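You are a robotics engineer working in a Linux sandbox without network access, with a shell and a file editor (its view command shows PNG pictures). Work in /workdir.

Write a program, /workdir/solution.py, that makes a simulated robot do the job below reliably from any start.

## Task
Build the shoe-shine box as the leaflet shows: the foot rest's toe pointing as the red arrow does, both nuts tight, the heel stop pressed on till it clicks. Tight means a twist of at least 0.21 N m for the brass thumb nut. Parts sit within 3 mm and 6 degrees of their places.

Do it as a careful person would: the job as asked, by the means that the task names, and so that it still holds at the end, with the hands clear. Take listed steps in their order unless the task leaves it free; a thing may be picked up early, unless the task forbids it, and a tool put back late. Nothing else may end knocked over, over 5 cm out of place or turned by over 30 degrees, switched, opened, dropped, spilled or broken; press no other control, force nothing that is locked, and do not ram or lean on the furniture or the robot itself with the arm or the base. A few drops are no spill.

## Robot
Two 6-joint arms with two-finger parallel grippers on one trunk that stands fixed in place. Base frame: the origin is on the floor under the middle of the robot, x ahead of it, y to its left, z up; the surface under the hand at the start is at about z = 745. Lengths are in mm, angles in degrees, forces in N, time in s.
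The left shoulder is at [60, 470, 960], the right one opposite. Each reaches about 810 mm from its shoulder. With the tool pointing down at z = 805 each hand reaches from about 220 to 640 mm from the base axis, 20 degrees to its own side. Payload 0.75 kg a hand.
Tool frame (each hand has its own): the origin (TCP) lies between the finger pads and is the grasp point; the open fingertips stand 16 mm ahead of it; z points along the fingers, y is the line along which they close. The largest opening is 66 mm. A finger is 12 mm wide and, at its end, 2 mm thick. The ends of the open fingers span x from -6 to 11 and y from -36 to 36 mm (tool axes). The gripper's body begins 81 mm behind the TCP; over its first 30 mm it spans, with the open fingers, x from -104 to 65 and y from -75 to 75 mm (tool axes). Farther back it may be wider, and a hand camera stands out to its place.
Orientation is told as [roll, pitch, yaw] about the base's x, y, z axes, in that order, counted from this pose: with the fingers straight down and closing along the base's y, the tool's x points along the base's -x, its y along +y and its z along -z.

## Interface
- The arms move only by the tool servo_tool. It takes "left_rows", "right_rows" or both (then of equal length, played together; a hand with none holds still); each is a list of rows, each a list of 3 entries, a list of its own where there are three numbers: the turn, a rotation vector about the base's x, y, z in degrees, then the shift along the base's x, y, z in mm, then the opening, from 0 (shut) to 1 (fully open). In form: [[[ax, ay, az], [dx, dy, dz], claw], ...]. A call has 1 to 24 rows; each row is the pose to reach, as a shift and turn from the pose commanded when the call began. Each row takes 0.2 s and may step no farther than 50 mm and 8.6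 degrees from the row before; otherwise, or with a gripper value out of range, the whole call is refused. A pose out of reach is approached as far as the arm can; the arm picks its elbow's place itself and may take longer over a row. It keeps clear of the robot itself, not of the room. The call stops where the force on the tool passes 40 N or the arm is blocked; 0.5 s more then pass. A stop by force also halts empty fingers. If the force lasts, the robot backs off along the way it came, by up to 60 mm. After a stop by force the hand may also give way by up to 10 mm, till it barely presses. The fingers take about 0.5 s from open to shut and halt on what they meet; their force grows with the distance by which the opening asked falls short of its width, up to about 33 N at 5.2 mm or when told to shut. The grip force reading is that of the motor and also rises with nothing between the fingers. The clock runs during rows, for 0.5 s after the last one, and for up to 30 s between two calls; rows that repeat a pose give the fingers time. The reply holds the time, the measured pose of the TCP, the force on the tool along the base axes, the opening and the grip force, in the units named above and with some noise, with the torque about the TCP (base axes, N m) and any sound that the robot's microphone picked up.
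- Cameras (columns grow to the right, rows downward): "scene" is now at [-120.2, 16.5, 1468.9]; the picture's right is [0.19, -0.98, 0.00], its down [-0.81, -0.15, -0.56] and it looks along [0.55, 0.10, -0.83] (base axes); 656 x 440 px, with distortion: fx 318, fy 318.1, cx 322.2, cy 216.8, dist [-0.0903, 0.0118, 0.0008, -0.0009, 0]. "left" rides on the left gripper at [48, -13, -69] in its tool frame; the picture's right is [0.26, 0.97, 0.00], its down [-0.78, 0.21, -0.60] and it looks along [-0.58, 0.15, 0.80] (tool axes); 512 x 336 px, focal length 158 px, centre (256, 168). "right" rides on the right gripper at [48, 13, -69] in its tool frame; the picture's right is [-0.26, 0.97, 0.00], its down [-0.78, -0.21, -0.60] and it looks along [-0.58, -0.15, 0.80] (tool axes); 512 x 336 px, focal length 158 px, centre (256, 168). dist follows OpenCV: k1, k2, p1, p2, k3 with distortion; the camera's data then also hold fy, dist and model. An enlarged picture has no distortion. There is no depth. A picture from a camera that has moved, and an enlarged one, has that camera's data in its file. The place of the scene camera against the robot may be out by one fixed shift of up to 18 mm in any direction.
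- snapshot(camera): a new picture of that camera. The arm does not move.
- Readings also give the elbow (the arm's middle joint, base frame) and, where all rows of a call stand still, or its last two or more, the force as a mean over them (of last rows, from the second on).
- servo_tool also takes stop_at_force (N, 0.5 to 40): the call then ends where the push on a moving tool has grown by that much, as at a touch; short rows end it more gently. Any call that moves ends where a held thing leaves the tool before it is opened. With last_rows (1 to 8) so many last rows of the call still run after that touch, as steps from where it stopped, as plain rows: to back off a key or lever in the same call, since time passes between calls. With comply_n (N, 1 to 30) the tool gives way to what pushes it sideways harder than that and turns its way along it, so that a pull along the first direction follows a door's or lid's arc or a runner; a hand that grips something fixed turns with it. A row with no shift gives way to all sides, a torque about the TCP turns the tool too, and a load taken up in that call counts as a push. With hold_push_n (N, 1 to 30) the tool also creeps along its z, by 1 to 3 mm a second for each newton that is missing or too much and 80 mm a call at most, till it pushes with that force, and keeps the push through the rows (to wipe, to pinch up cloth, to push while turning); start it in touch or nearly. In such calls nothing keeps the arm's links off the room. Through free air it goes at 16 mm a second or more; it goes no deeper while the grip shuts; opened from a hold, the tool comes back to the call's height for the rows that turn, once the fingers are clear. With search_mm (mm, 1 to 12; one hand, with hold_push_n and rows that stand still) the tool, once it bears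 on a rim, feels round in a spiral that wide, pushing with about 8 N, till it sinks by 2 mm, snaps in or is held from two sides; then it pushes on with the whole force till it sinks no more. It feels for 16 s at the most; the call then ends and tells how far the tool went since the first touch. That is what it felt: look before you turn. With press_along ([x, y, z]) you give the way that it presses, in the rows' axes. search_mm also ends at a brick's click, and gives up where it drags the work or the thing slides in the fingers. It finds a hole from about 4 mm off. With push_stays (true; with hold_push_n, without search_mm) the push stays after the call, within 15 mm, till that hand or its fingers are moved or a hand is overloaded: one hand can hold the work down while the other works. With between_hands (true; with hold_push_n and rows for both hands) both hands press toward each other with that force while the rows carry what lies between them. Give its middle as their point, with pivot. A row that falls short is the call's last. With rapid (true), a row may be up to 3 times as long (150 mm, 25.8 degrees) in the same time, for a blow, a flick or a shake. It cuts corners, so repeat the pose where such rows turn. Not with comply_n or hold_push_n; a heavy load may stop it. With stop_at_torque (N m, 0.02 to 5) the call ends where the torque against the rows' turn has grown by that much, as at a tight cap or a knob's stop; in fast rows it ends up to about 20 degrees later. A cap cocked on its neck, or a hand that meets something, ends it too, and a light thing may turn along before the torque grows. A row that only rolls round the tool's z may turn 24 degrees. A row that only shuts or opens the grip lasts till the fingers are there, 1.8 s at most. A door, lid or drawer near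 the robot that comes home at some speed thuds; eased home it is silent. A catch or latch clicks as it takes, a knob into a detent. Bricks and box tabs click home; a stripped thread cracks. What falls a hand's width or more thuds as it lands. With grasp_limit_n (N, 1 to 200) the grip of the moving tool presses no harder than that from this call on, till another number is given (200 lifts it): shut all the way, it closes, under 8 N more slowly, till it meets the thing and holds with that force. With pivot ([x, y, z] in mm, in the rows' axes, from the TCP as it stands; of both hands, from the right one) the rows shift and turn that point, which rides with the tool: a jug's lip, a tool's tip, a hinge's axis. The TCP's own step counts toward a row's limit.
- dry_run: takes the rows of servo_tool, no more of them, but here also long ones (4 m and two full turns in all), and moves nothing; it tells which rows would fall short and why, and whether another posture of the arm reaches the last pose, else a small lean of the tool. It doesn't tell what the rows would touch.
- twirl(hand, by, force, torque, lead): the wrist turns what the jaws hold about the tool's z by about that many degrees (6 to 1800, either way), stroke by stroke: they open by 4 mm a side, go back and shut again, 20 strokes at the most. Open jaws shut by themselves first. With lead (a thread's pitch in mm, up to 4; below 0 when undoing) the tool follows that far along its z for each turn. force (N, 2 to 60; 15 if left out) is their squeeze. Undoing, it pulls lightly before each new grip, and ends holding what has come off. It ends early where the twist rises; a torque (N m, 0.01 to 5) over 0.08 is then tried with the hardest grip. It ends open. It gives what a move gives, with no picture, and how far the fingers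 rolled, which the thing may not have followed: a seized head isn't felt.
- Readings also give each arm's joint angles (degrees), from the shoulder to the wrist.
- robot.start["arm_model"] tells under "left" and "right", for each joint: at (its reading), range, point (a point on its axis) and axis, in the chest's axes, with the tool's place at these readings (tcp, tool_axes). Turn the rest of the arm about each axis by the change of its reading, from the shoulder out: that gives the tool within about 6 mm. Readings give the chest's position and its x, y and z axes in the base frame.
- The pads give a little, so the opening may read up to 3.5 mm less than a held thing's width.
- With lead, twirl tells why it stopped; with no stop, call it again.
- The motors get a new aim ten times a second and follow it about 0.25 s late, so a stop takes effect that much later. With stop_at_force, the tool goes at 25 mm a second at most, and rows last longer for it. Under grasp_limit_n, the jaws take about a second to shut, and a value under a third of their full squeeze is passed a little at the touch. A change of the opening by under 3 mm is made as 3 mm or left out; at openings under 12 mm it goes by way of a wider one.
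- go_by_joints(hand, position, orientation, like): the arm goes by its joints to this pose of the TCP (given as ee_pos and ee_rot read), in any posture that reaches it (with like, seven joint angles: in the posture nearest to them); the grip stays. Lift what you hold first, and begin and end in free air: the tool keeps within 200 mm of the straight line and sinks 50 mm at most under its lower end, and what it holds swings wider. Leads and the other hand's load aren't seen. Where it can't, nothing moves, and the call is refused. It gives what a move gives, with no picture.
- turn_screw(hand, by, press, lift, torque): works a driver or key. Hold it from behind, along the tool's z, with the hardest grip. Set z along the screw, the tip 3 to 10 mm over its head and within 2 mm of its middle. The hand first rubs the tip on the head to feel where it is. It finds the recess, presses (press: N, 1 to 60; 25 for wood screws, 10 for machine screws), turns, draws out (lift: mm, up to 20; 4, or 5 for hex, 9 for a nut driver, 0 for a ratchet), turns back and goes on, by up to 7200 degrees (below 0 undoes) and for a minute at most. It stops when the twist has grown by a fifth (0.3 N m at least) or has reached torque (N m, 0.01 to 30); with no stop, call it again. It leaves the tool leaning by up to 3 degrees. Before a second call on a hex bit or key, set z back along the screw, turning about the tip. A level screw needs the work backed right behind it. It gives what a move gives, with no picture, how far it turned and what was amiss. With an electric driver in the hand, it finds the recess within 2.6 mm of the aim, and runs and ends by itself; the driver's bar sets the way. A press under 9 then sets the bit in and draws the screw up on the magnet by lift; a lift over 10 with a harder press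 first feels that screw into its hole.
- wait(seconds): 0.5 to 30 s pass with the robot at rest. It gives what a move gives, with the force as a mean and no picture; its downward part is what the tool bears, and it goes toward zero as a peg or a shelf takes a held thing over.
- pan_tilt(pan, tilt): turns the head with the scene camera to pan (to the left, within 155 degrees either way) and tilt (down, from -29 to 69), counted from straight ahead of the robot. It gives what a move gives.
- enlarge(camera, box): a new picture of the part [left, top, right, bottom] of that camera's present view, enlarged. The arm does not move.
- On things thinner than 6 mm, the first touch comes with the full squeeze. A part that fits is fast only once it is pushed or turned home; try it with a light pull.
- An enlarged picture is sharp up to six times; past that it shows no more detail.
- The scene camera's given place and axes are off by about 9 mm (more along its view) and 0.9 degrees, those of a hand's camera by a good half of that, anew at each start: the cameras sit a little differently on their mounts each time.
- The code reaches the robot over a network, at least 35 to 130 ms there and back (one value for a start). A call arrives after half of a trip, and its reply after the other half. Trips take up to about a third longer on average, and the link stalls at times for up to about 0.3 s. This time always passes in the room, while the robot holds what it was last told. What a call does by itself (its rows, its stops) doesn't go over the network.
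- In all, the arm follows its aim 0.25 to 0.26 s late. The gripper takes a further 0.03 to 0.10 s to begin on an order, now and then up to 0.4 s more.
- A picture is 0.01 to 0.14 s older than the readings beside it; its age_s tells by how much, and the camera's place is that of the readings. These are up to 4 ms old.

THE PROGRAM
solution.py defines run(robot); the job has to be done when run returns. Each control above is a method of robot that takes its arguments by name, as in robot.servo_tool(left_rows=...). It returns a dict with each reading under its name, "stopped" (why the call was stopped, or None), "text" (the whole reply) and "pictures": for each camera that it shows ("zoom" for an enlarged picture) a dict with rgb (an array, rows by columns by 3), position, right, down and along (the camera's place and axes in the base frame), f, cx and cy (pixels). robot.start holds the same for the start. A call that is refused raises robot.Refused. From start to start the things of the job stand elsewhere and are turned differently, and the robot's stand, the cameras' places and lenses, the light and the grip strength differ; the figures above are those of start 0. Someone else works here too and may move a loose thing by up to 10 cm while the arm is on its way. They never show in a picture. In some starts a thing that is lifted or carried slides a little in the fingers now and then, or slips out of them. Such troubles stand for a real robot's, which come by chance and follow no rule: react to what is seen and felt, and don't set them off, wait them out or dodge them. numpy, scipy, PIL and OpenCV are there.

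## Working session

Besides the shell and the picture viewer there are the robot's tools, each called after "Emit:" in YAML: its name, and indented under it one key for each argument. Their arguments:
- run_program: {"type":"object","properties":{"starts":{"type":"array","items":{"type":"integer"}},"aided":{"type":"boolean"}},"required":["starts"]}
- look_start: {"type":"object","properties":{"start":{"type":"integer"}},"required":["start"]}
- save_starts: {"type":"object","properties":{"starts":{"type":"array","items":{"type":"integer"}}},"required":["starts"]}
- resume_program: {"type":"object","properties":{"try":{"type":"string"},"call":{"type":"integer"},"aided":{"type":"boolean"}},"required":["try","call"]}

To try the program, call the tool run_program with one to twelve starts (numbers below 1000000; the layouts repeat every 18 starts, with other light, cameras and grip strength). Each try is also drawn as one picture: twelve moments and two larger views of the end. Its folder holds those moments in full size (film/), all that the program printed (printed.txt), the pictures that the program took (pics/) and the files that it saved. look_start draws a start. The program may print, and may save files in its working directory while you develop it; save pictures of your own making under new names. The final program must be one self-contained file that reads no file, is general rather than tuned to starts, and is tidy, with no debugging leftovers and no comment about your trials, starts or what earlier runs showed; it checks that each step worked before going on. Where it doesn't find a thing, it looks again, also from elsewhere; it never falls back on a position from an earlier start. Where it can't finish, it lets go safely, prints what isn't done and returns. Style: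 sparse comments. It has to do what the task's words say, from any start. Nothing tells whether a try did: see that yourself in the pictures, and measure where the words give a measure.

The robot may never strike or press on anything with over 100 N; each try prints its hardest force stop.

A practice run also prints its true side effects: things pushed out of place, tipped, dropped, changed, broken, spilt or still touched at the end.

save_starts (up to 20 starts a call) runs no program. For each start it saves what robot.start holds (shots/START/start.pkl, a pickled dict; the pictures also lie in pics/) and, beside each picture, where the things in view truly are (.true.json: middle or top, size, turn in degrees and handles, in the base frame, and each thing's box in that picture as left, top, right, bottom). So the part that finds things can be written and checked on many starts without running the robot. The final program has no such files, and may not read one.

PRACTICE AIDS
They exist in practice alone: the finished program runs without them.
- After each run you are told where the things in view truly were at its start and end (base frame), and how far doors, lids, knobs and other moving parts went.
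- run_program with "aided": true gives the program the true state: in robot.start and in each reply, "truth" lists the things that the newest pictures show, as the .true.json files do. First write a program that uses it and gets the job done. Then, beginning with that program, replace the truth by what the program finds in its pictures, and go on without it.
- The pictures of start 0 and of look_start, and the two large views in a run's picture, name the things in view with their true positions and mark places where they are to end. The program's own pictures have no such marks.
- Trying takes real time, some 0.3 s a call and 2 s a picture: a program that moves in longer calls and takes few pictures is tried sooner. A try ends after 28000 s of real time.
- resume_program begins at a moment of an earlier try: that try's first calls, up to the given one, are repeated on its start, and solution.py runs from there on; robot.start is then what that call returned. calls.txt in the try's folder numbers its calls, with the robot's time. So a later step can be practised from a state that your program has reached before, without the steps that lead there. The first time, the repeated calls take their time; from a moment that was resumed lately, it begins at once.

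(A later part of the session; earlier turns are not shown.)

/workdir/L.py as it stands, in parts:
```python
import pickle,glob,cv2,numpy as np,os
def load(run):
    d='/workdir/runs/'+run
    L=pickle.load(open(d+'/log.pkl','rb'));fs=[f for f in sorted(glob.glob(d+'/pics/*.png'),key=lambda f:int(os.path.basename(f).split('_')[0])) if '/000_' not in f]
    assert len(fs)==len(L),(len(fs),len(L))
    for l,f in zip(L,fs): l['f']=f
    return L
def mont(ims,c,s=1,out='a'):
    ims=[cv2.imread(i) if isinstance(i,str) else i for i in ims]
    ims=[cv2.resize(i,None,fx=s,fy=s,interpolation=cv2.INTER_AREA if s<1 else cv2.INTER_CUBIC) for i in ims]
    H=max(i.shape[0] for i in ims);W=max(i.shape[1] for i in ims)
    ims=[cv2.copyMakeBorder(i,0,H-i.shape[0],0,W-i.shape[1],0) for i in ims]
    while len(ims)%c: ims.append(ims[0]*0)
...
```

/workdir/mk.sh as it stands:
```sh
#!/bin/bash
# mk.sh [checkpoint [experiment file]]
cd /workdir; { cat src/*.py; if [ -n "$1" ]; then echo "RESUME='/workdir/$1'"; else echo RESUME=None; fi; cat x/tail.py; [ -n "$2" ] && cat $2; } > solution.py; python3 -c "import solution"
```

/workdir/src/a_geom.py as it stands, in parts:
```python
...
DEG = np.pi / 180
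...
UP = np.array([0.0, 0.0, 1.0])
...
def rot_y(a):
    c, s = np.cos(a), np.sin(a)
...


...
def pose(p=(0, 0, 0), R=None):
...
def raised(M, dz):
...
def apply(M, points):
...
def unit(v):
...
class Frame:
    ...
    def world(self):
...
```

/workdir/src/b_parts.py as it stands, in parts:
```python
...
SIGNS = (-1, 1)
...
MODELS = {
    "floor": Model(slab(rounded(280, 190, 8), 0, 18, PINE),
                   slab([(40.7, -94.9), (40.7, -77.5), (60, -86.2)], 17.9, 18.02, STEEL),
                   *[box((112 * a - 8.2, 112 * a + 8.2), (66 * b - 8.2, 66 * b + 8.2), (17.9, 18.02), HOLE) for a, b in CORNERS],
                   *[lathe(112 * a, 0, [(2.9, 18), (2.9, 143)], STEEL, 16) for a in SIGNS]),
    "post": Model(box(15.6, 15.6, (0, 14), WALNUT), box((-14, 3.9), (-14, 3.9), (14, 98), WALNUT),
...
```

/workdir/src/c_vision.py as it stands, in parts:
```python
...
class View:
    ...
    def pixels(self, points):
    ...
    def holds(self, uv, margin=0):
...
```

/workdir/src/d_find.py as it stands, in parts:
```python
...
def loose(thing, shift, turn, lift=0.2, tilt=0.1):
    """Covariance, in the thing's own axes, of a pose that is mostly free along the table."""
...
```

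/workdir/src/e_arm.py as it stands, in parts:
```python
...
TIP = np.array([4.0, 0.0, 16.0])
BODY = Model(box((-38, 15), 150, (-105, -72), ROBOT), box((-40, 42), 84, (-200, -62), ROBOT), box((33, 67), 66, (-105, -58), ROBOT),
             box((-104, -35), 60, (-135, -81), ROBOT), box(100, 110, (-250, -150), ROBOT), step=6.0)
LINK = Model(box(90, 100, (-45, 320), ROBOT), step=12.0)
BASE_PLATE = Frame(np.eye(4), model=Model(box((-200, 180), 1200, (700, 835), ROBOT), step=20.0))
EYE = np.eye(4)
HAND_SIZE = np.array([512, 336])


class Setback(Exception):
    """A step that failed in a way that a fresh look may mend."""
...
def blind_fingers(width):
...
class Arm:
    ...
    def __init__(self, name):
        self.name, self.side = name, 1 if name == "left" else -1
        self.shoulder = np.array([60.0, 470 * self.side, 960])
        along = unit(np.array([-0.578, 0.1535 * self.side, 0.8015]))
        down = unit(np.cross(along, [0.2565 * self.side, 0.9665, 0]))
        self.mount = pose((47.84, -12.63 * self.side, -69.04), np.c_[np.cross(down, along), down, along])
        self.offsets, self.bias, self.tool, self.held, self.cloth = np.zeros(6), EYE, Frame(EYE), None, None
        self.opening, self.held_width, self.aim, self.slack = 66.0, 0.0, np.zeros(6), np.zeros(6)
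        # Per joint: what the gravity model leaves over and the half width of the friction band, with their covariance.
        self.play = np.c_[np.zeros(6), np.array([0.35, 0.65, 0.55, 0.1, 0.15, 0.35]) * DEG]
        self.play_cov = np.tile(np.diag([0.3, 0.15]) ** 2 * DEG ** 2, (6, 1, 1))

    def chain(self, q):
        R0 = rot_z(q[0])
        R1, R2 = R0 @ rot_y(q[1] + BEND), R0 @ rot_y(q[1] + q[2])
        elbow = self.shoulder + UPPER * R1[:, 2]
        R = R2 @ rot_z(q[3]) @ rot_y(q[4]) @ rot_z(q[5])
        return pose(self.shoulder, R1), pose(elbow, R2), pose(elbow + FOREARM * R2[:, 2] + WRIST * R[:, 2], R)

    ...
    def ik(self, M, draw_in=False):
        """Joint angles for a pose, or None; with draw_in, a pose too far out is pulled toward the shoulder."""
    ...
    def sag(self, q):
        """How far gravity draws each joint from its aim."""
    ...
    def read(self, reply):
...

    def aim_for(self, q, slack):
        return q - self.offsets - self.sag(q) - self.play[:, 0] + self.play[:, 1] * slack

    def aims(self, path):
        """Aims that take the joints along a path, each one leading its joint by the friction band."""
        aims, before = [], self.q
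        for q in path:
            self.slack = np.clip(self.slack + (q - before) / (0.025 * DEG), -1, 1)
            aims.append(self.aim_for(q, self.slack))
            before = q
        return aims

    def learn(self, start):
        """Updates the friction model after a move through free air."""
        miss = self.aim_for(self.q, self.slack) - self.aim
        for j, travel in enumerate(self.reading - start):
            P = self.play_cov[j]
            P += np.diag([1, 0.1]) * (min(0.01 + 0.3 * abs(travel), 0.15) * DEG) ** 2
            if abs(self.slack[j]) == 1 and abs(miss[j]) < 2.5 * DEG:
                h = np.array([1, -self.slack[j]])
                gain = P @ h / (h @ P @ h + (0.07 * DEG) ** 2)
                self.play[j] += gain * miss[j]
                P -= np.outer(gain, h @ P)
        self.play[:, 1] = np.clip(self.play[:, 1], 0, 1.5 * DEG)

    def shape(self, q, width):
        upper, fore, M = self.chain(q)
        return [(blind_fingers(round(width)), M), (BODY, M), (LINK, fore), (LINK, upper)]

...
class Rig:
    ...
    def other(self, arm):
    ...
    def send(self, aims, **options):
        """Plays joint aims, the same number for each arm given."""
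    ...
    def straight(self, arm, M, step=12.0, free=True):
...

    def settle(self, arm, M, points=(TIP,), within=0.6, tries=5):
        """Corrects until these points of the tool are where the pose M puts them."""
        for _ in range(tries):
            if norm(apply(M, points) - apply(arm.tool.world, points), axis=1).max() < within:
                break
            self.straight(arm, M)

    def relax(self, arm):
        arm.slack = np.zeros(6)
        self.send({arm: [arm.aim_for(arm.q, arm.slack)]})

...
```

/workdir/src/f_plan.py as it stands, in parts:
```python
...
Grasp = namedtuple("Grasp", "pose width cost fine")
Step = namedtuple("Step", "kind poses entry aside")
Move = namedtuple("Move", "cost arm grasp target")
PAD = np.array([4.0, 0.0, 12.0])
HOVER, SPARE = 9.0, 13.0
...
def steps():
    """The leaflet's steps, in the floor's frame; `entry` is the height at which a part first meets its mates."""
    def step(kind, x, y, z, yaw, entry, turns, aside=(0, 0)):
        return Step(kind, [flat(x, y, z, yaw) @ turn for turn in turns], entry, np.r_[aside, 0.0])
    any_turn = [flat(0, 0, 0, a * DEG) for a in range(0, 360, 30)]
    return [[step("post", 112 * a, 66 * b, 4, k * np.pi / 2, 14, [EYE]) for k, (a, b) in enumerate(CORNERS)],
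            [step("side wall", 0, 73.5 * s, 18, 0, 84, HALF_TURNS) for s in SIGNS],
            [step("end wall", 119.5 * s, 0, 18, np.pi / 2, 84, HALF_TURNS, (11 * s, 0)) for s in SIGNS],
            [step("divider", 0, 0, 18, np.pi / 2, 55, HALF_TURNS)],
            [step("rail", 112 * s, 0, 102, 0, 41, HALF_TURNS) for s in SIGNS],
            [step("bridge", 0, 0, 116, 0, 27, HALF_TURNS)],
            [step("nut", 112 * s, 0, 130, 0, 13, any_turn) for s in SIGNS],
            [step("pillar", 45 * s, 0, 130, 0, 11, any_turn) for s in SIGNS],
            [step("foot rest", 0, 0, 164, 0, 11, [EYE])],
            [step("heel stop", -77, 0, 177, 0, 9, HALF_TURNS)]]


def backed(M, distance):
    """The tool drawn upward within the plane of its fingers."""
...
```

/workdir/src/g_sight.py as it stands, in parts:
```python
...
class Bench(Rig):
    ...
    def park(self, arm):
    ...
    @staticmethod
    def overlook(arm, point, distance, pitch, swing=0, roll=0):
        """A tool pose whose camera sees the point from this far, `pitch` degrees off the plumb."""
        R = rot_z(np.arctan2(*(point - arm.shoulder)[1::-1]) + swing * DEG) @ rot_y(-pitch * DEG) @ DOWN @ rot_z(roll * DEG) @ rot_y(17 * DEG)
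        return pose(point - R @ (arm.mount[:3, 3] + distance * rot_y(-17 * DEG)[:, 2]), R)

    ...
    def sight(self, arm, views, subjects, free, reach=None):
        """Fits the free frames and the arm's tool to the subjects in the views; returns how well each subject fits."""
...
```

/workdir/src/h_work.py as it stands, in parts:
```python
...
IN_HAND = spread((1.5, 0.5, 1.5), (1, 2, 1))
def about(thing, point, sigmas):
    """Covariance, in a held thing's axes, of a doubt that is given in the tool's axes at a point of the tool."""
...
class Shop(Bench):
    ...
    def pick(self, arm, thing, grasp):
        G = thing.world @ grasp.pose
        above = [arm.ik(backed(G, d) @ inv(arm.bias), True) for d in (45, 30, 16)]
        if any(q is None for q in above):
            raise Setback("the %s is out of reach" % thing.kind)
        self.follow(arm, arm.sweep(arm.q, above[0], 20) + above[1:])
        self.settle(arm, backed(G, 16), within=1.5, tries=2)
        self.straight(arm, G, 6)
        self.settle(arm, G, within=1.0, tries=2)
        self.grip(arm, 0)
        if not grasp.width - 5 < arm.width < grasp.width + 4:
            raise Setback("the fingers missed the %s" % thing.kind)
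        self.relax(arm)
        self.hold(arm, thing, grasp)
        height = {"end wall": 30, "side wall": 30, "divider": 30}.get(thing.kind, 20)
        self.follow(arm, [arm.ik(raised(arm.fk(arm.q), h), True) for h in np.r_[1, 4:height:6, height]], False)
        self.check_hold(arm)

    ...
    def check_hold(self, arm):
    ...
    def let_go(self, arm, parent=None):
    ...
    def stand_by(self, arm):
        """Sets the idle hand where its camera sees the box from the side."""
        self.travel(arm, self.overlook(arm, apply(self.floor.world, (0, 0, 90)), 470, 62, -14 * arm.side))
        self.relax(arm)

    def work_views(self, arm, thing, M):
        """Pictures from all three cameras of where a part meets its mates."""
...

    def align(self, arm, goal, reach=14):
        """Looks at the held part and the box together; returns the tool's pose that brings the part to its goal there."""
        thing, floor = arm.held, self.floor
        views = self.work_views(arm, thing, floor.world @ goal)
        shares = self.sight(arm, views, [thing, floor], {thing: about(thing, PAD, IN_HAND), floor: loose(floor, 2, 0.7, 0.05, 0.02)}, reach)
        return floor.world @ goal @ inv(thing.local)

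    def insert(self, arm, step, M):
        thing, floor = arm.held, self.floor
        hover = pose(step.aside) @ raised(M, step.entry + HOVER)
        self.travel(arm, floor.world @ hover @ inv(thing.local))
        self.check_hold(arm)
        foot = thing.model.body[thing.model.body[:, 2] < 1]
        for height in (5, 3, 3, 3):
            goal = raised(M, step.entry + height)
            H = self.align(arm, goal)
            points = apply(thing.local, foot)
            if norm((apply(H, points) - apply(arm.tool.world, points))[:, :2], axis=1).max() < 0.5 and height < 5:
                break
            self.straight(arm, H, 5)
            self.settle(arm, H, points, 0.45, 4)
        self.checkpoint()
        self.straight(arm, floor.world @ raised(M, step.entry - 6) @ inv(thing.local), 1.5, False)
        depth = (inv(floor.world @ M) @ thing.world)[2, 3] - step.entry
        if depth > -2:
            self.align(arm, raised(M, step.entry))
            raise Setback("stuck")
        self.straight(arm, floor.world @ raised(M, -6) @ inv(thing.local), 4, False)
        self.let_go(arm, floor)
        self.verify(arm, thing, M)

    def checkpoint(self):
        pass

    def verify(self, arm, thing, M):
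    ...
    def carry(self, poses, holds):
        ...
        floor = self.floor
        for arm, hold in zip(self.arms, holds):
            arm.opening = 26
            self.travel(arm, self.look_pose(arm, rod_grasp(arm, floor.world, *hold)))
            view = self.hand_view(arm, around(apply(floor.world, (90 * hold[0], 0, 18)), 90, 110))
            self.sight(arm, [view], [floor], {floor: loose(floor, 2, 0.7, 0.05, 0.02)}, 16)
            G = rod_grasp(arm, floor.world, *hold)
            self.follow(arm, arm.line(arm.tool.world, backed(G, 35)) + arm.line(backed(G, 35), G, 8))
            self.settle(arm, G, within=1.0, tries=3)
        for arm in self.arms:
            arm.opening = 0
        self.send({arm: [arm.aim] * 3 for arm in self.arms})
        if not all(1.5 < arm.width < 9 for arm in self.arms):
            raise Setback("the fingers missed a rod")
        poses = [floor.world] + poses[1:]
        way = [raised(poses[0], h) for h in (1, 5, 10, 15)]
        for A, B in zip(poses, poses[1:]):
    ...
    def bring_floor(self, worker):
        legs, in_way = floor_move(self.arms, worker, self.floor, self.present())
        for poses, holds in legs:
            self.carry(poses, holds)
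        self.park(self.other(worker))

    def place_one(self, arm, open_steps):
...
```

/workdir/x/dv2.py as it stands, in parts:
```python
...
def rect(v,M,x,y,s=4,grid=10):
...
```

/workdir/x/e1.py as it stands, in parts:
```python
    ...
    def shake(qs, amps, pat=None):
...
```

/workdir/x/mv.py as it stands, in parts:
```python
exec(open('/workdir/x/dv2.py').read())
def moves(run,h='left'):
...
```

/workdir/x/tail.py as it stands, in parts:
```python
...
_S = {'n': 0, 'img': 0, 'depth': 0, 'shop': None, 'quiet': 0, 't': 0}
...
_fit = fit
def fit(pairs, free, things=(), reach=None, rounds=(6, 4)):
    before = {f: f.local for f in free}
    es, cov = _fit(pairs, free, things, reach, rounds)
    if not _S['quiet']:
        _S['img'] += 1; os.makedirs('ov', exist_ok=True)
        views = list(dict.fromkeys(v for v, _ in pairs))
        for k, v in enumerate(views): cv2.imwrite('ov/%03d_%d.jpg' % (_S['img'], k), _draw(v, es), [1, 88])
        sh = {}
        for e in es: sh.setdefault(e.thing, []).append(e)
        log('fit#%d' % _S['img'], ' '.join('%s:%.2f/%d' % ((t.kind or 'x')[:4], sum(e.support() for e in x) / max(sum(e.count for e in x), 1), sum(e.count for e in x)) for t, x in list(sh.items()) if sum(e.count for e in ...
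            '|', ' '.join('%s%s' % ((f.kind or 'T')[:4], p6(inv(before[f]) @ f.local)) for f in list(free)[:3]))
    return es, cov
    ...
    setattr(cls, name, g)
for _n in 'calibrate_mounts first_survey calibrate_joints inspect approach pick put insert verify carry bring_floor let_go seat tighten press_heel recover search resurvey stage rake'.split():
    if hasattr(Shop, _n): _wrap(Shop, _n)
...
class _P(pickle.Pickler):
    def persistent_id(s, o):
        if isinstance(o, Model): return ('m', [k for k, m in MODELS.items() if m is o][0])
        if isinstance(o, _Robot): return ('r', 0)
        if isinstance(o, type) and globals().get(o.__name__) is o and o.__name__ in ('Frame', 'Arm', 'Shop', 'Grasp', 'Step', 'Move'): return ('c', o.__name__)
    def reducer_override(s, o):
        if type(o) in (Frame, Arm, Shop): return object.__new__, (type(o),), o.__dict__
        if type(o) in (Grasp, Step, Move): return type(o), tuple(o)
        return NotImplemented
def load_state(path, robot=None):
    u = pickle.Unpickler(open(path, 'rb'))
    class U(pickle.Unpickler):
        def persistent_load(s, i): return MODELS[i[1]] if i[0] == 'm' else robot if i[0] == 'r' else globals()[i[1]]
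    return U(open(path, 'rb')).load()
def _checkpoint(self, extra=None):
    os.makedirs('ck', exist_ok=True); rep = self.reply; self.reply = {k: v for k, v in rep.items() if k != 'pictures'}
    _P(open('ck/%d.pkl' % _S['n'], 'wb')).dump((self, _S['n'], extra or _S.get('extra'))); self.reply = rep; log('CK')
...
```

View /workdir/v/a.png

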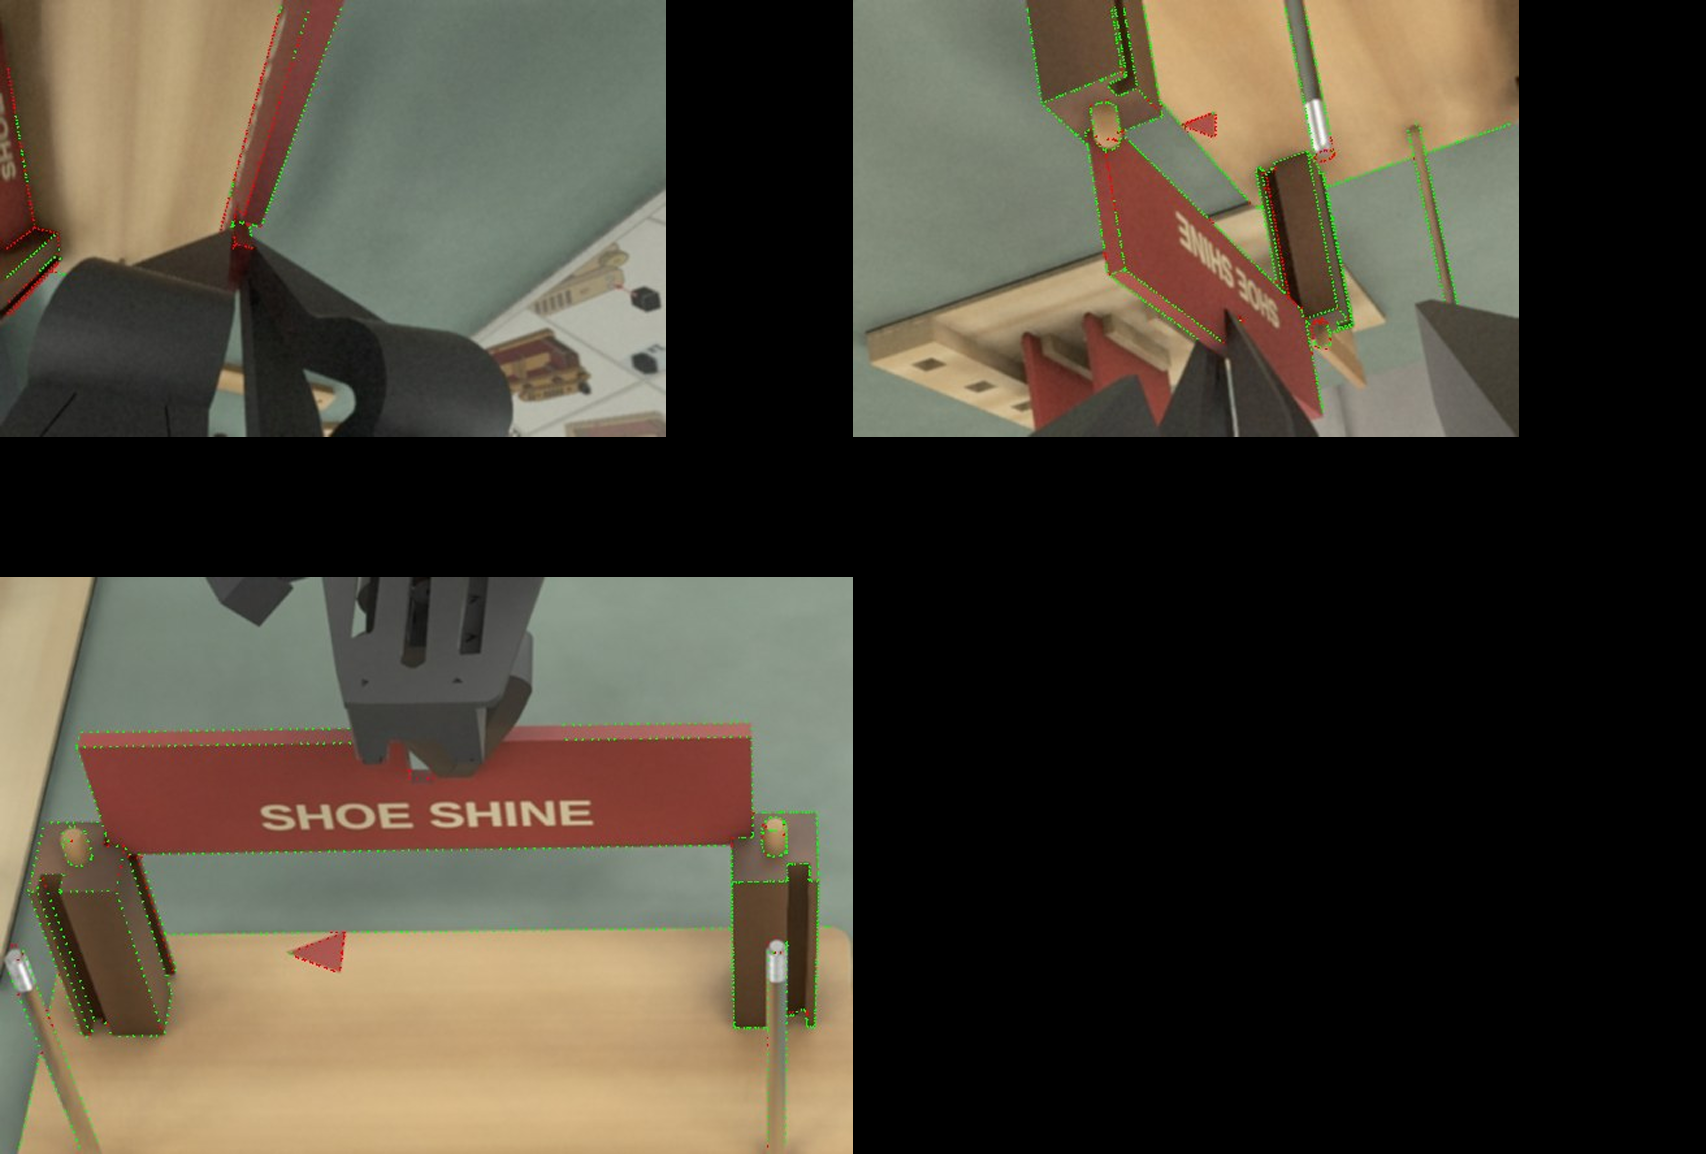

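```bash
cd /workdir; df -h . | tail -1; python3 - <<'E'
p='src/e_arm.py';s=open(p).read()
i=s.index("        # Per joint: what the gravity");j=s.index("    def chain(self, q):")
s=s[:i]+'''        # Per joint: what the gravity model leaves over and a factor on the friction band, with their covariance.
        self.play = np.c_[np.zeros(6), np.ones(6)]
        self.play_cov = np.tile(np.diag([0.15 * DEG, 0.25]) ** 2, (6, 1, 1))

'''+s[j:]
i=s.index("    def aim_for(self");j=s.index("    def aims(self")
s=s[:i]+'''    def band(self, q):
        """The half width of each joint's friction band; the shoulder's grows with its load."""
        return np.array([0.24, 0.2, 0.42, 0.16, 0.14, 0.28]) * DEG + [0, 0.5 * abs(self.sag(q)[1]), 0, 0, 0, 0]

    def aim_for(self, q, slack):
        return q - self.offsets - self.sag(q) - self.play[:, 0] + self.play[:, 1] * self.band(q) * slack

'''+s[j:]
i=s.index("        miss = self.aim_for(self.q, self.slack)");j=s.index("    def shape(self")
s=s[:i]+'''        miss, band = self.aim_for(self.q, self.slack) - self.aim, self.band(self.q)
        for j, travel in enumerate(self.reading - start):
            P = self.play_cov[j]
            P += np.diag([min(0.1 * abs(travel), 0.06 * DEG), 0.02]) ** 2
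            if travel * self.slack[j] > 0.5 * DEG and abs(miss[j]) < 1.2 * DEG:
                h = np.array([1, -self.slack[j] * band[j]])
                gain = P @ h / (h @ P @ h + (0.15 * DEG + 0.1 * band[j] + 0.01 * abs(travel)) ** 2)
                self.play[j] += gain * miss[j]
                P -= np.outer(gain, h @ P)
        self.play[:, 1] = np.clip(self.play[:, 1], 0.4, 2)

'''+s[j:]
s=s.replace("def settle(self, arm, M, points=(TIP,), within=0.6, tries=5):","def settle(self, arm, M, points=(TIP,), within=1.5, tries=2):")
s=s.replace('''    def relax(self, arm):''','''    def shake(self, arm, poses, size=1.0):
        """Goes through the poses with trembling joints, which frees them of friction and lets a part find its hole."""
        aims, k = [], np.arange(len(poses))
        sizes = np.minimum(np.minimum(k + 1, 2) / 2, k[::-1] / 5)
        for M, n, share in zip(poses, k, sizes):
            q = arm.ik(M @ inv(arm.bias), True)
            if q is None:
                raise Setback("the %s arm doesn't reach" % arm.name)
            aims.append(arm.aim_for(q, 0) + share * (arm.band(q) * arm.play[:, 1] + size * TREMOR) * (1 - 2 * (2 * n // BEATS % 2)) * [1, 1, -1, -1, 1, -1])
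        arm.slack = np.zeros(6)
        self.send({arm: aims})

    def relax(self, arm):''')
s=s.replace("HAND_SIZE = np.array([512, 336])\n","HAND_SIZE = np.array([512, 336])\nTREMOR, BEATS = np.array([0.22, 0.3, 0.35, 0.3, 0.3, 0.3]) * DEG, np.array([4, 2, 2, 5, 6, 7])\n")
open(p,'w').write(s)

p='src/f_plan.py';s=open(p).read()
s=s.replace('"kind poses entry aside"','"kind poses gates aside"')
s=s.replace("`entry` is the height at which a part first meets its mates","`gates` are the heights at which a part meets its mates")
s=s.replace("def step(kind, x, y, z, yaw, entry, turns","def step(kind, x, y, z, yaw, gates, turns").replace("for turn in turns], entry,","for turn in turns], gates,")
for a,b in(("2, 14, [EYE]","2, [14], [EYE]"),("0, 84, HALF","0, [84], HALF"),("2, 84, HALF","2, [84], HALF"),("2, 55, HALF","2, [55, 18], HALF"),("0, 41, HALF","0, [41, 12], HALF"),("0, 27, HALF","0, [27], HALF"),("0, 13, any","0, [13], any"),("0, 11, any","0, [11], any"),("0, 11, [EYE]","0, [11], [EYE]"),("0, 9, HALF","0, [9], HALF"),("step.entry + HOVER","step.gates[0] + HOVER")):
    assert a in s,a; s=s.replace(a,b)
open(p,'w').write(s)

p='src/h_work.py';s=open(p).read()
s=s.replace("self.settle(arm, backed(G, 16), within=1.5, tries=2)","self.settle(arm, backed(G, 16), within=2.5)").replace("self.settle(arm, G, within=1.0, tries=2)","self.settle(arm, G, within=2)").replace("self.settle(arm, G, within=1.0, tries=3)","self.settle(arm, G, within=2)")
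s=s.replace("self.overlook(arm, apply(self.floor.world, (0, 0, 90)), 470, 62, -14 * arm.side)","self.overlook(arm, apply(self.floor.world, (0, 0, 110)), 470, 62, -14 * arm.side, 0, 8)")
i=s.index('    def align');j=s.index('    def checkpoint')
s=s[:i]+'''    def align(self, arm, goal):
        """Looks at the held part and the box together; returns how high the part's higher end is above its goal."""
        thing, floor = arm.held, self.floor
        views = self.work_views(arm, thing, floor.world @ goal)
        self.sight(arm, views, [thing, floor], {thing: about(thing, PAD, IN_HAND), floor: loose(floor, 2, 0.7, 0.05, 0.02)}, 16)
        return self.height(thing, goal)

    def height(self, thing, goal):
        return apply(inv(self.floor.world @ goal) @ thing.world, thing.model.body * [1, 1, 0])[:, 2].max()

    def above(self, arm, M, heights, shift=(0, 0, 0)):
        """Tool poses that hold the part at these heights over its place."""
        return [self.floor.world @ pose(shift + h * UP) @ M @ inv(arm.held.local) for h in heights]

    def thread_in(self, arm, M, gate):
        """Lowers the held part past the height where it meets its mates."""
        shift = np.zeros(3)
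        for attempt in range(8):
            self.shake(arm, self.above(arm, M, gate + np.r_[6, 4, 2, np.linspace(1, -6, 16), [-6] * 5], shift), 1 + 0.15 * attempt)
            if self.align(arm, raised(M, gate)) < -2:
                return
            shift[:2] = np.clip(shift[:2] - 0.5 * ((inv(self.floor.world) @ arm.held.world) - M)[:2, 3], -2, 2)
            self.straight(arm, raised(arm.tool.world, 10), 4, False)
            self.align(arm, raised(M, gate))
        raise Setback("the %s doesn't go in" % arm.held.kind)

    def insert(self, arm, step, M):
        thing, floor = arm.held, self.floor
        self.travel(arm, self.above(arm, M, [step.gates[0] + HOVER], step.aside)[0])
        self.check_hold(arm)
        self.align(arm, raised(M, step.gates[0]))
        self.straight(arm, self.above(arm, M, [step.gates[0] + 7])[0], 3)
        self.checkpoint()
        if thing.kind == "nut":
            return self.tighten(arm, M)
        if thing.kind == "heel stop":
            return self.press_heel(arm, M)
        for gate in step.gates:
            if self.height(thing, M) > gate + 12:
                self.straight(arm, self.above(arm, M, [gate + 7])[0], 4, False)
            self.thread_in(arm, M, gate)
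        self.straight(arm, self.above(arm, M, [-3])[0], 4, False)
        for attempt in range(4):
            if self.align(arm, M) < 1.5:
                break
            self.shake(arm, self.above(arm, M, np.r_[np.linspace(max(self.height(thing, M) - 4, -3), -3 - attempt, 10), [-3 - attempt] * 6]))
        self.let_go(arm, floor)
        self.verify(arm, thing, M)

    def tighten(self, arm, M):
        raise Setback("nut")

    def press_heel(self, arm, M):
        raise Setback("heel")

'''+s[j:]
s=s.replace("        self.park(self.other(worker))\n","        self.stand_by(self.other(worker))\n")
open(p,'w').write(s)
p='src/g_sight.py';s=open(p).read()
s=s.replace("def overlook(arm, point, distance, pitch, swing=0, roll=0):","def overlook(arm, point, distance, pitch, swing=0, roll=0, off=17):")
s=s.replace("@ rot_y(17 * DEG)","@ rot_y(off * DEG)").replace("rot_y(-17 * DEG)[:, 2]","rot_y(-off * DEG)[:, 2]")
open(p,'w').write(s)
p='x/tail.py';s=open(p).read()
s=s.replace("    es, cov = _fit(pairs, free, things, reach, rounds)\n","""    if DUMP and not _S['quiet'] and len(free) > 1:
        os.makedirs('dump', exist_ok=True); _P(open('dump/%03d.pkl' % (_S['img'] + 1), 'wb')).dump((pairs, free, list(things), reach))
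    es, cov = _fit(pairs, free, things, reach, rounds)
""")
s=s.replace("_U6 = ","DUMP = True\n_U6 = ")
s=s.replace("if isinstance(o, Model): return ('m', [k for k, m in MODELS.items() if m is o][0])","""if isinstance(o, Model): return ('m', ([k for k, m in {**MODELS, 'BODY': BODY, 'LINK': LINK}.items() if m is o] or [round(2 * o.solids[1][:, 1].min())])[0])
        if isinstance(o, np.ndarray) and o.ndim == 3 and o.size > 1e5: return ('i', cv2.imencode('.jpg', o.round().astype('u1'), [1, 98, cv2.IMWRITE_JPEG_SAMPLING_FACTOR, cv2.IMWRITE_JPEG_SAMPLING_FACTOR_444])[1].tobytes())""")
s=s.replace("'Frame', 'Arm', 'Shop', 'Grasp'","'View', 'Frame', 'Arm', 'Shop', 'Grasp'").replace("in (Frame, Arm, Shop)","in (View, Frame, Arm, Shop)")
s=s.replace("return MODELS[i[1]] if i[0] == 'm' else","return cv2.imdecode(np.frombuffer(i[1], 'u1'), 1).astype('f4') if i[0] == 'i' else ({**MODELS, 'BODY': BODY, 'LINK': LINK}.get(i[1]) or blind_fingers(i[1])) if i[0] == 'm' else")
s=s.replace("seat tighten","thread_in tighten")
open(p,'w').write(s)
E
sed -i 's/62, -14 \* arm.side, 0, 8)/62, -14 * arm.side, 0, 2)/' src/h_work.py; ./mk.sh
```

```text
/dev/vda        252G  2.0G   80G   3% /
```

Emit:
run_program:
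  starts: [0,2]

```text
start 0: the program ran to its end; ended at 370 s after 260 calls; force stops 0; side effects: none; picture: runs/015_start0/film.png
truly, at the start (base frame, mm): shine box floor middle [450.0, 6.0, 817.0], turned 5.0 degrees; grooved corner post middle [634.0, 198.0, 800.0], turned -123.0 degrees; grooved corner post middle [731.0, 453.0, 800.0], turned -158.0 degrees; grooved corner post middle [424.0, 205.0, 800.0], turned -22.0 degrees; grooved corner post middle [529.0, 477.0, 806.0], turned 8.0 degrees; notched side wall middle [451.0, 390.0, 778.0], turned -90.0 degrees; tall end wall middle [545.0, 390.0, 792.0], turned -90.0 degrees; notched side wall middle [498.0, 390.0, 778.0], turned -90.0 degrees; tall end wall middle [592.0, 390.0, 792.0], turned -90.0 degrees; eared divider middle [404.0, 390.0, 778.0], turned -90.0 degrees; cross rail middle [637.0, -339.0, 752.0], turned 96.0 degrees; turned pillar middle [390.0, -298.0, 767.0], turned -83.0 degrees; cross rail middle [513.0, -398.0, 752.0], turned -87.0 degrees; turned pillar middle [475.0, -336.0, 767.0], turned 180.0 degrees; long bridge bar middle [463.0, -159.0, 757.0], turned -3.0 degrees; sole-shaped foot rest middle [708.0, -248.0, 756.0], turned -175.0 degrees
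truly, at the end (base frame, mm): shine box floor middle [299.0, 112.0, 817.0], turned 90.0 degrees; grooved corner post middle [365.0, 224.0, 807.0], turned 0.0 degrees; grooved corner post middle [233.0, 224.0, 807.0], turned 90.0 degrees; grooved corner post middle [233.0, 0.0, 807.0], turned 180.0 degrees; grooved corner post middle [365.0, -1.0, 807.0], turned -90.0 degrees; notched side wall middle [226.0, 111.0, 793.0], turned -90.0 degrees; tall end wall middle [545.0, 390.0, 792.0], turned -90.0 degrees; notched side wall middle [498.0, 389.0, 778.0], turned -90.0 degrees; tall end wall middle [592.0, 390.0, 792.0], turned -90.0 degrees; eared divider middle [404.0, 390.0, 778.0], turned -90.0 degrees; cross rail middle [637.0, -339.0, 752.0], turned 96.0 degrees; turned pillar middle [390.0, -298.0, 767.0], turned -83.0 degrees; cross rail middle [513.0, -398.0, 752.0], turned -87.0 degrees; turned pillar middle [475.0, -336.0, 767.0], turned 180.0 degrees; long bridge bar middle [463.0, -159.0, 757.0], turned -3.0 degrees; sole-shaped foot rest middle [708.0, -248.0, 756.0], turned -175.0 degrees
EXC Setback('the left arm was stopped: stopped in row 7 (left hand): the held thing left the tool; the commanded pose is now the measured one')

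start 2: the program ran to its end; ended at 547 s after 387 calls; force stops 0; side effects: sb side0 is still touched; picture: runs/015_start2/film.png
truly, at the start (base frame, mm): shine box floor middle [569.0, 17.0, 817.0], turned -93.0 degrees; grooved corner post middle [814.0, 335.0, 800.0], turned -29.0 degrees; grooved corner post middle [718.0, 329.0, 800.0], turned -56.0 degrees; grooved corner post middle [629.0, 197.0, 800.0], turned -177.0 degrees; grooved corner post middle [619.0, 558.0, 800.0], turned 140.0 degrees; notched side wall middle [450.0, 352.0, 778.0], turned -90.0 degrees; tall end wall middle [544.0, 352.0, 792.0], turned -90.0 degrees; notched side wall middle [497.0, 352.0, 778.0], turned -90.0 degrees; tall end wall middle [591.0, 352.0, 792.0], turned -90.0 degrees; eared divider middle [403.0, 353.0, 778.0], turned -90.0 degrees; cross rail middle [657.0, -341.0, 752.0], turned -85.0 degrees; turned pillar middle [324.0, -264.0, 767.0], turned -57.0 degrees; cross rail middle [661.0, -456.0, 752.0], turned -110.0 degrees; turned pillar middle [493.0, -398.0, 767.0], turned -53.0 degrees; long bridge bar middle [482.0, -184.0, 757.0], turned 0.0 degrees; sole-shaped foot rest middle [584.0, -274.0, 756.0], turned 179.0 degrees
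truly, at the end (base frame, mm): shine box floor middle [301.0, 81.0, 817.0], turned -90.0 degrees; grooved corner post middle [367.0, -31.0, 807.0], turned -90.0 degrees; grooved corner post middle [235.0, -31.0, 807.0], turned 180.0 degrees; grooved corner post middle [367.0, 193.0, 807.0], turned 0.0 degrees; grooved corner post middle [235.0, 193.0, 807.0], turned 90.0 degrees; notched side wall middle [228.0, 77.0, 884.0], turned -90.0 degrees; tall end wall middle [544.0, 352.0, 792.0], turned -90.0 degrees; notched side wall middle [497.0, 352.0, 778.0], turned -90.0 degrees; tall end wall middle [591.0, 352.0, 792.0], turned -90.0 degrees; eared divider middle [403.0, 353.0, 778.0], turned -90.0 degrees; cross rail middle [657.0, -341.0, 752.0], turned -85.0 degrees; turned pillar middle [324.0, -264.0, 767.0], turned -57.0 degrees; cross rail middle [661.0, -456.0, 752.0], turned -110.0 degrees; turned pillar middle [493.0, -398.0, 767.0], turned -53.0 degrees; long bridge bar middle [482.0, -184.0, 757.0], turned 0.0 degrees; sole-shaped foot rest middle [584.0, -274.0, 756.0], turned 179.0 degrees
EXC Setback("the side wall doesn't go in")
```

```bash
cd /workdir; grep "thread_in\|off \[\|PLACED\|STOP\|SOUND" runs/015_start0/log.txt | cut -c1-100 | awk '{$1=$1};1' | tr '\n' ';' | sed 's/thread_in L/\nTI/g' | cut -c1-260; echo; grep -A60 "insert L side" runs/015_start2/log.txt | grep -v "T\[[^]]*\]$" | cut -c1-230 | head -48
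```

```text
86 off [4.8 -0.3 3.8 -0.0 -0.4 -0.6];87 
TI (-112.0 -66.0 4.0 y180.0 t0.0) 14 t156 c20;91 off [-0.3 -0.2 -5.1 -0.1 1.0 -0.1];95 off [0.4 0.1 0.9 0.3 -0.1 -0.4];101 PLACED post [0.3 0.1 0.9 -0.4 -0.0 0.0];119 off [1.1 -2.9 3.1 -0.5 0.3 0.1];120 
TI (-112.0 66.0 4.0 y90.0 t0.0) 14 t191 c26;124 off [-3.3 3.7 1.3 0.6 0.6 0.1];128 off [-3.2 3.1 9.5 0.3 0.4 0.1];132 off [0.5 -0.2 -3.5 0.3 0.2 -0.2];136 off [0.0 0.3 1.8 -0.0 -0.1 -0.1];140 off [-0.0 0.0 2.1 -1.3 -0.2 -0.2];144 off [-0.1 0.3 1.8 -0.8 0.1 -0.
TI (112.0 -66.0 4.0 y-90.0 t0.0) 14 t252 c33;176 off [0.3 -0.1 -3.9 0.0 0.0 0.2];180 off [-0.1 0.3 0.3 -0.1 -0.3 0.1];186 PLACED post [-0.2 0.2 0.4 -0.1 0.2 0.1];205 off [3.5 4.9 4.8 0.8 -0.4 -1.2];206 
TI (112.0 66.0 4.0 y0.0 t0.0) 14 t302 c38;210 off [0.2 0.1 -6.4 -0.3 0.2 -0.2];214 off [0.6 0.4 0.4 -0.1 -1.0 -0.1];220 PLACED post [0.1 0.4 0.4 0.0 -0.2 0.1];234 off [-0.3 0.4 3.7 -0.9 2.0 -0.2];235 
TI (0.0 73.5 18.0 y0.0 t0.0) 84 t336 c43;239 off [-0.8 -1.5 -4.3 -0.6 0.2 -0.2];243 off [-1.1 -0.1 2.7 -1.3 -1.5 1.0];247 off [-2.6 -2.6 -7.3 0.0 0.1 0.0];253 PLACED side wall [-0.6 -1.5 0.5 -1.2 0.2 0.2];260 STOPPED servo_tool stopped in row 7 (left hand): th

 317  insert L side wall (0.0 -73.5 18.0 y180.0 t0.0) t462 c53
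 319   fit#198 side:0.81/191 | side[0.3 -0.0 0.2 -0.1 -0.1 0.2]
 322   fit#201 floo:0.46/691 side:0.70/557 post:0.63/306 post:0.64/336 post:0.72/462 post:0.42/42 | T[0.4 -0.7 3.6 -0.4 0.0 -0.2] side[-2.6 -0.1 -2.6 -0.0 1.6 -0.0] floo[0.1 -0.2 0.0 0.0 0.0 -0.0]
 322     off [-1.5 0.7 4.8 -0.5 1.5 0.3]
 323     mv miss [-0.12  1.02 -0.23] [-0.06 -0.2   0.07] F [-1.6  2.8 -1. ] w 4.9
 323   CK
 323   thread_in L (0.0 -73.5 18.0 y180.0 t0.0) 84 t470 c54
 327    fit#204 floo:0.46/683 side:0.72/678 post:0.59/333 post:0.68/318 post:0.68/461 post:0.43/32 | T[0.6 -0.7 2.7 -0.4 0.0 -0.1] side[1.0 -0.5 0.0 -0.4 -1.6 -0.1] floo[0.2 -0.2 0.0 0.0 -0.0 -0.0]
 327      off [-0.3 -1.2 -2.6 -0.5 -1.3 -0.2]
 328      mv miss [ 0.57 -0.46  1.38] [-0.02 -0.04  0.24] F [ 0.1 -0.5 -1.6] w 4.9
 331    fit#207 floo:0.46/676 side:0.72/533 post:0.60/345 post:0.70/381 post:0.73/462 post:0.52/42 | T[0.2 -1.0 2.9 -0.4 0.0 -0.1] side[-0.0 0.2 0.3 0.1 0.1 0.0] floo[0.1 -0.1 0.0 0.0 0.0 -0.0]
 331      off [-1.0 -1.5 8.9 -0.5 -1.2 0.1]
 335    fit#210 floo:0.47/698 side:0.70/546 post:0.67/270 post:0.67/339 post:0.68/449 post:0.51/40 | T[0.3 -0.8 2.7 -0.3 0.1 -0.0] side[-1.8 -0.0 -0.7 -0.0 2.3 0.2] floo[-0.0 -0.2 0.0 0.0 -0.0 -0.0]
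 335      off [-4.1 0.4 -3.6 0.0 2.7 0.2]
 336      mv miss [ 0.28 -0.43  0.22] [0.1  0.01 0.05] F [ 0.3 -0.8 -3.2] w 4.9
 339    fit#213 floo:0.45/688 side:0.71/563 post:0.63/281 post:0.68/374 post:0.74/456 post:0.44/47 | T[0.4 -1.1 2.5 -0.3 -0.0 -0.1] side[-0.1 -0.0 -0.0 -0.1 0.1 -0.0] floo[0.1 -0.0 0.0 0.0 0.0 -0.0]
 339      off [-4.6 0.3 6.8 -0.1 2.8 0.3]
 343    fit#216 floo:0.45/686 side:0.69/708 post:0.56/372 post:0.64/333 post:0.69/465 | T[0.2 -1.2 3.0 -0.3 0.1 -0.1] side[-1.0 0.3 -0.2 0.2 1.4 -0.1] floo[0.3 -0.1 0.0 0.0 0.0 0.0]
 343      off [-1.2 -0.0 -3.9 0.0 1.7 -0.1]
 344      mv miss [ 0.27 -0.56  0.61] [ 0.11  0.04 -0.02] F [-0.1 -0.4 -2.1] w 4.9
 347    fit#219 floo:0.45/676 side:0.70/575 post:0.58/369 post:0.69/356 post:0.74/472 post:0.47/35 | T[-0.5 -1.1 2.8 -0.4 0.1 -0.1] side[0.1 0.0 0.2 0.1 0.2 0.1] floo[-0.0 -0.1 0.0 0.0 0.0 0.0]
 347      off [-2.4 -0.5 7.1 0.1 1.8 -0.1]
 351    fit#222 floo:0.45/670 side:0.70/540 post:0.54/402 post:0.64/311 post:0.69/464 | T[0.0 -1.3 2.7 -0.4 -0.0 -0.1] side[1.7 -0.2 0.4 -0.2 -2.7 -0.0] floo[0.1 -0.1 0.0 0.0 0.0 -0.0]
 351      off [2.6 0.5 -4.1 -0.3 -2.3 0.2]
 352      mv miss [ 0.56 -0.81  0.38] [-0.06 -0.04 -0.  ] F [ 0.7 -0.5 -2.9] w 4.9
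 355    fit#225 floo:0.45/673 side:0.69/550 post:0.53/427 post:0.68/369 post:0.72/473 | T[-0.2 -1.4 2.6 -0.4 0.0 -0.1] side[-0.1 -0.1 -0.0 -0.1 0.1 0.1] floo[-0.0 0.1 0.0 0.0 0.0 -0.0]
 355      off [1.4 0.1 6.4 -0.4 -2.2 0.2]
 359    fit#228 floo:0.46/690 side:0.70/542 post:0.57/356 post:0.66/338 post:0.69/474 | T[0.1 -1.1 2.6 -0.3 0.0 0.0] side[-0.7 0.0 -0.3 0.0 0.7 -0.1] floo[0.1 -0.1 0.0 0.0 0.0 -0.0]
 359      off [-0.7 0.2 -3.0 0.1 0.9 0.2]
 360      mv miss [ 0.48 -0.88  1.38] [-0.02 -0.04  0.27] F [ 1.1 -0.1 -3.1] w 4.9
 363    fit#231 floo:0.45/680 side:0.69/557 post:0.58/374 post:0.69/385 post:0.74/463 post:0.43/35 | T[0.1 -1.3 2.8 -0.4 -0.0 0.0] side[0.2 0.0 0.3 -0.0 0.0 0.0] floo[0.0 0.1 0.0 0.0 0.0 -0.0]
 363      off [-1.4 -0.1 8.5 -0.0 0.9 0.6]
 367    fit#234 floo:0.45/685 side:0.70/541 post:0.58/357 post:0.69/328 post:0.69/460 | T[0.4 -1.2 2.7 -0.4 -0.0 0.0] side[-1.9 -0.1 -0.7 -0.1 2.2 0.1] floo[0.1 0.1 0.0 0.0 0.0 -0.0]
 367      off [-3.4 -0.8 -3.4 -0.1 2.8 0.2]
 368      mv miss [ 0.96 -0.9   0.71] [ 0.07 -0.08  0.11] F [ 0.5  0.3 -2.6] w 4.9
```

```bash
cd /workdir; grep -A4 "verify L side" runs/015_start0/log.txt | cut -c1-250; n=$(grep -A4 "verify L side" runs/015_start0/log.txt | grep -o "fit#[0-9]*" | tail -1 | cut -c5-); python3 -c "
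from L import *
mont(['runs/015_start0/ov/%03d_%d.jpg'%($n,k) for k in range(3)]+['runs/015_start2/ov/216_%d.jpg'%k for k in range(3)],3,1)"
```

```text
 250   verify L side wall(230.9 108.6 756.0 y89.9 t0.2) (0.0 73.5 18.0 y0.0 t0.0) t358 c46
 253    fit#166 floo:0.74/188 post:0.37/98 post:0.53/87 post:0.75/187 | T[-0.7 -0.7 -0.5 0.3 0.1 -0.3]
 253    fit#167 floo:0.10/251 post:0.62/260 post:0.81/270 | T[-0.5 1.1 5.3 0.1 0.0 -0.3]
 253    fit#168 floo:0.40/665 side:0.54/551 post:0.61/368 post:0.49/88 post:0.78/474 | T[0.2 1.6 1.2 -0.1 -0.1 -0.0] side[1.6 0.6 7.6 -1.4 0.2 0.1] floo[0.0 0.7 -0.0 -0.0 -0.0 0.0]
 253     PLACED side wall [-0.6 -1.5 0.5 -1.2 0.2 0.2]
```

View /workdir/v/a.png

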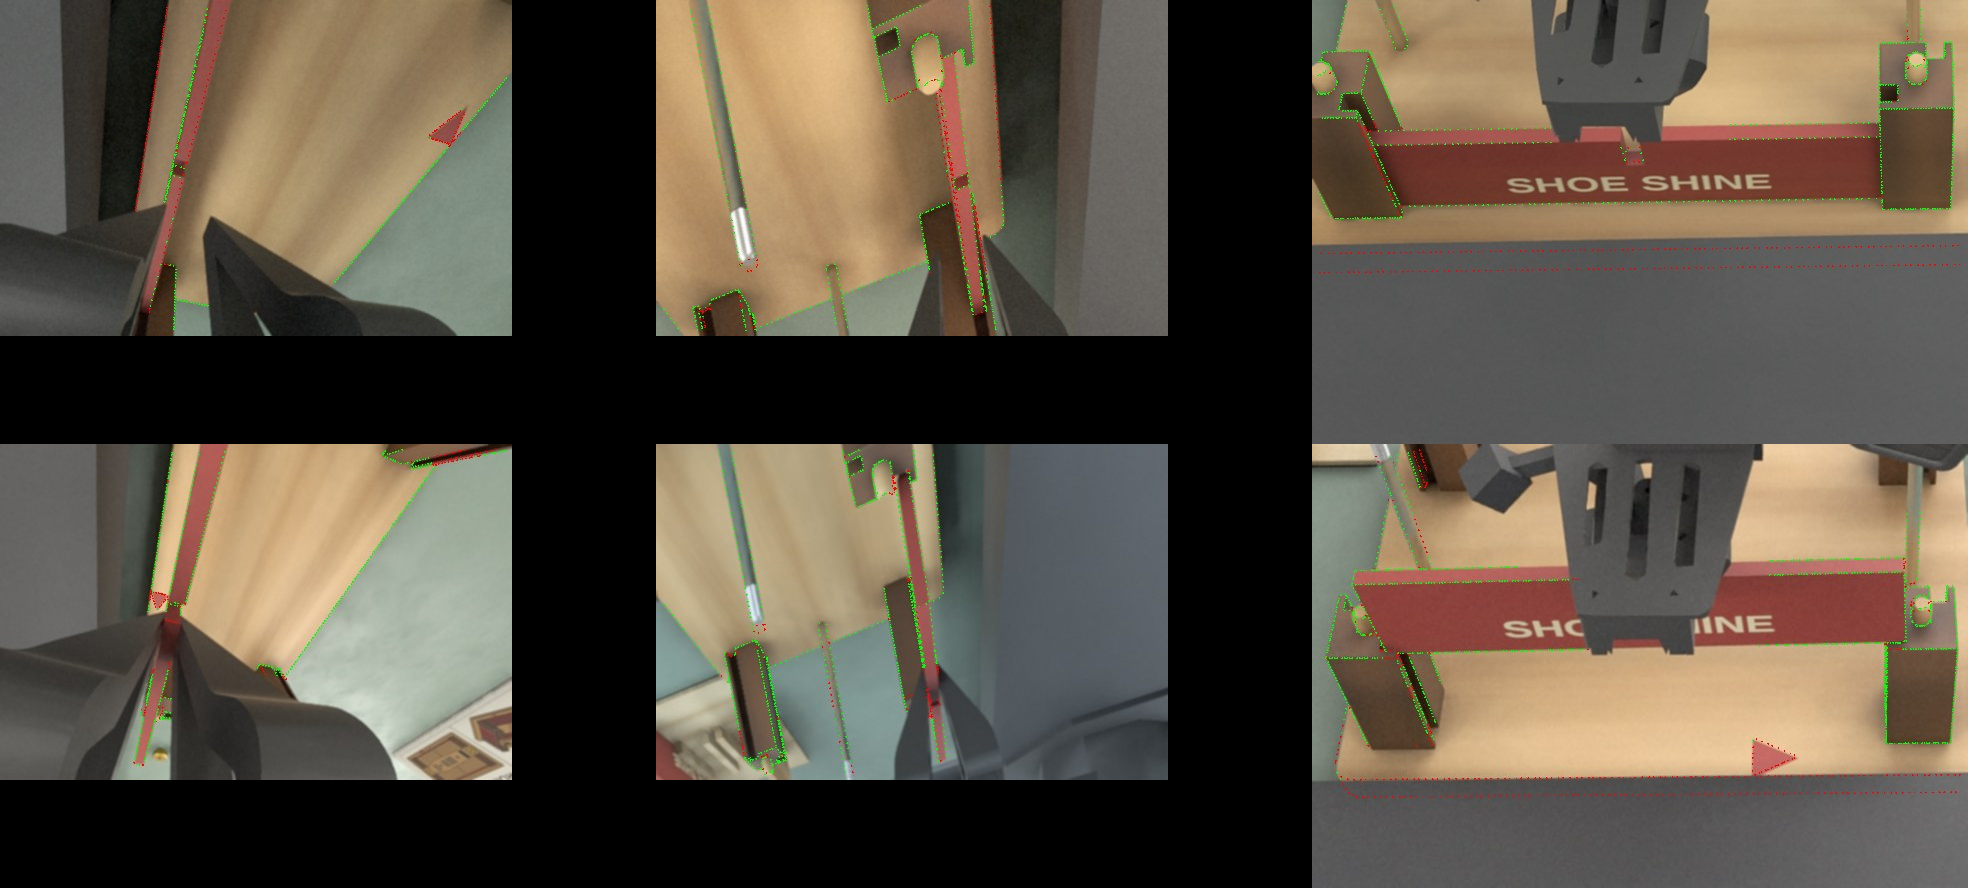

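```bash
cd /workdir; cat > x/dd.py <<'E'
exec(open('/workdir/x/dv2.py').read())
_t=open('/workdir/x/tail.py').read();exec(_t[_t.index('def load_state'):_t.index('def _checkpoint')])
def dump(run,n): return load_state('/workdir/runs/%s/dump/%03d.pkl'%(run,n))
def dumps(run): return [int(f[-7:-4]) for f in sorted(glob.glob('/workdir/runs/%s/dump/*.pkl'%run))]
def viewsof(pairs): return list(dict.fromkeys(v for v,_ in pairs))
def facing(v,W,p):
    "vertical plane through p (in frame W) facing the camera"
    P=apply(W,p);d=v.frame.world[:3,3]-P;d[2]=0;d=unit(d);return pose(P,np.c_[np.cross(UP,d),UP,d])
E
cat > t24.py <<'E'
exec(open('x/dd.py').read())
ims=[]
for run,n in(('015_start0',168),('015_start2',216),('015_start2',198+3)):
    pairs,free,things,reach=dump(run,n);vs=viewsof(pairs)
    for v in vs: v.blockers.append(BASE_PLATE)
    es,_=fit(pairs,free,things,reach);fl=[t for t in things if t.kind=='floor'][0]
    for s in SIGNS:
        v=vs[1]
        if norm(apply(fl.world,(112*s,0,140))-v.frame.world[:3,3])<420: ims.append(rect(v,facing(v,fl.world,(112*s,0,140)),(-10,10),(-22,10),14,5))
    for t in things:
        if t.kind=='post' and t.parent and norm(t.world[:3,3]-v.frame.world[:3,3])<470 and v.holds(v.pixels(apply(t.world,(0,0,104)))): ims.append(rect(v,facing(v,t.world,(0,0,100)),(-10,10),(-12,20),14,5))
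mont(ims,len(ims))
E
sed -i 's/box((-200, 180), 1200, (700, 835), ROBOT)/box((-200, 183), 1200, (700, 838), ROBOT)/' src/e_arm.py; python3 t24.py
```

```text
(no output)
```

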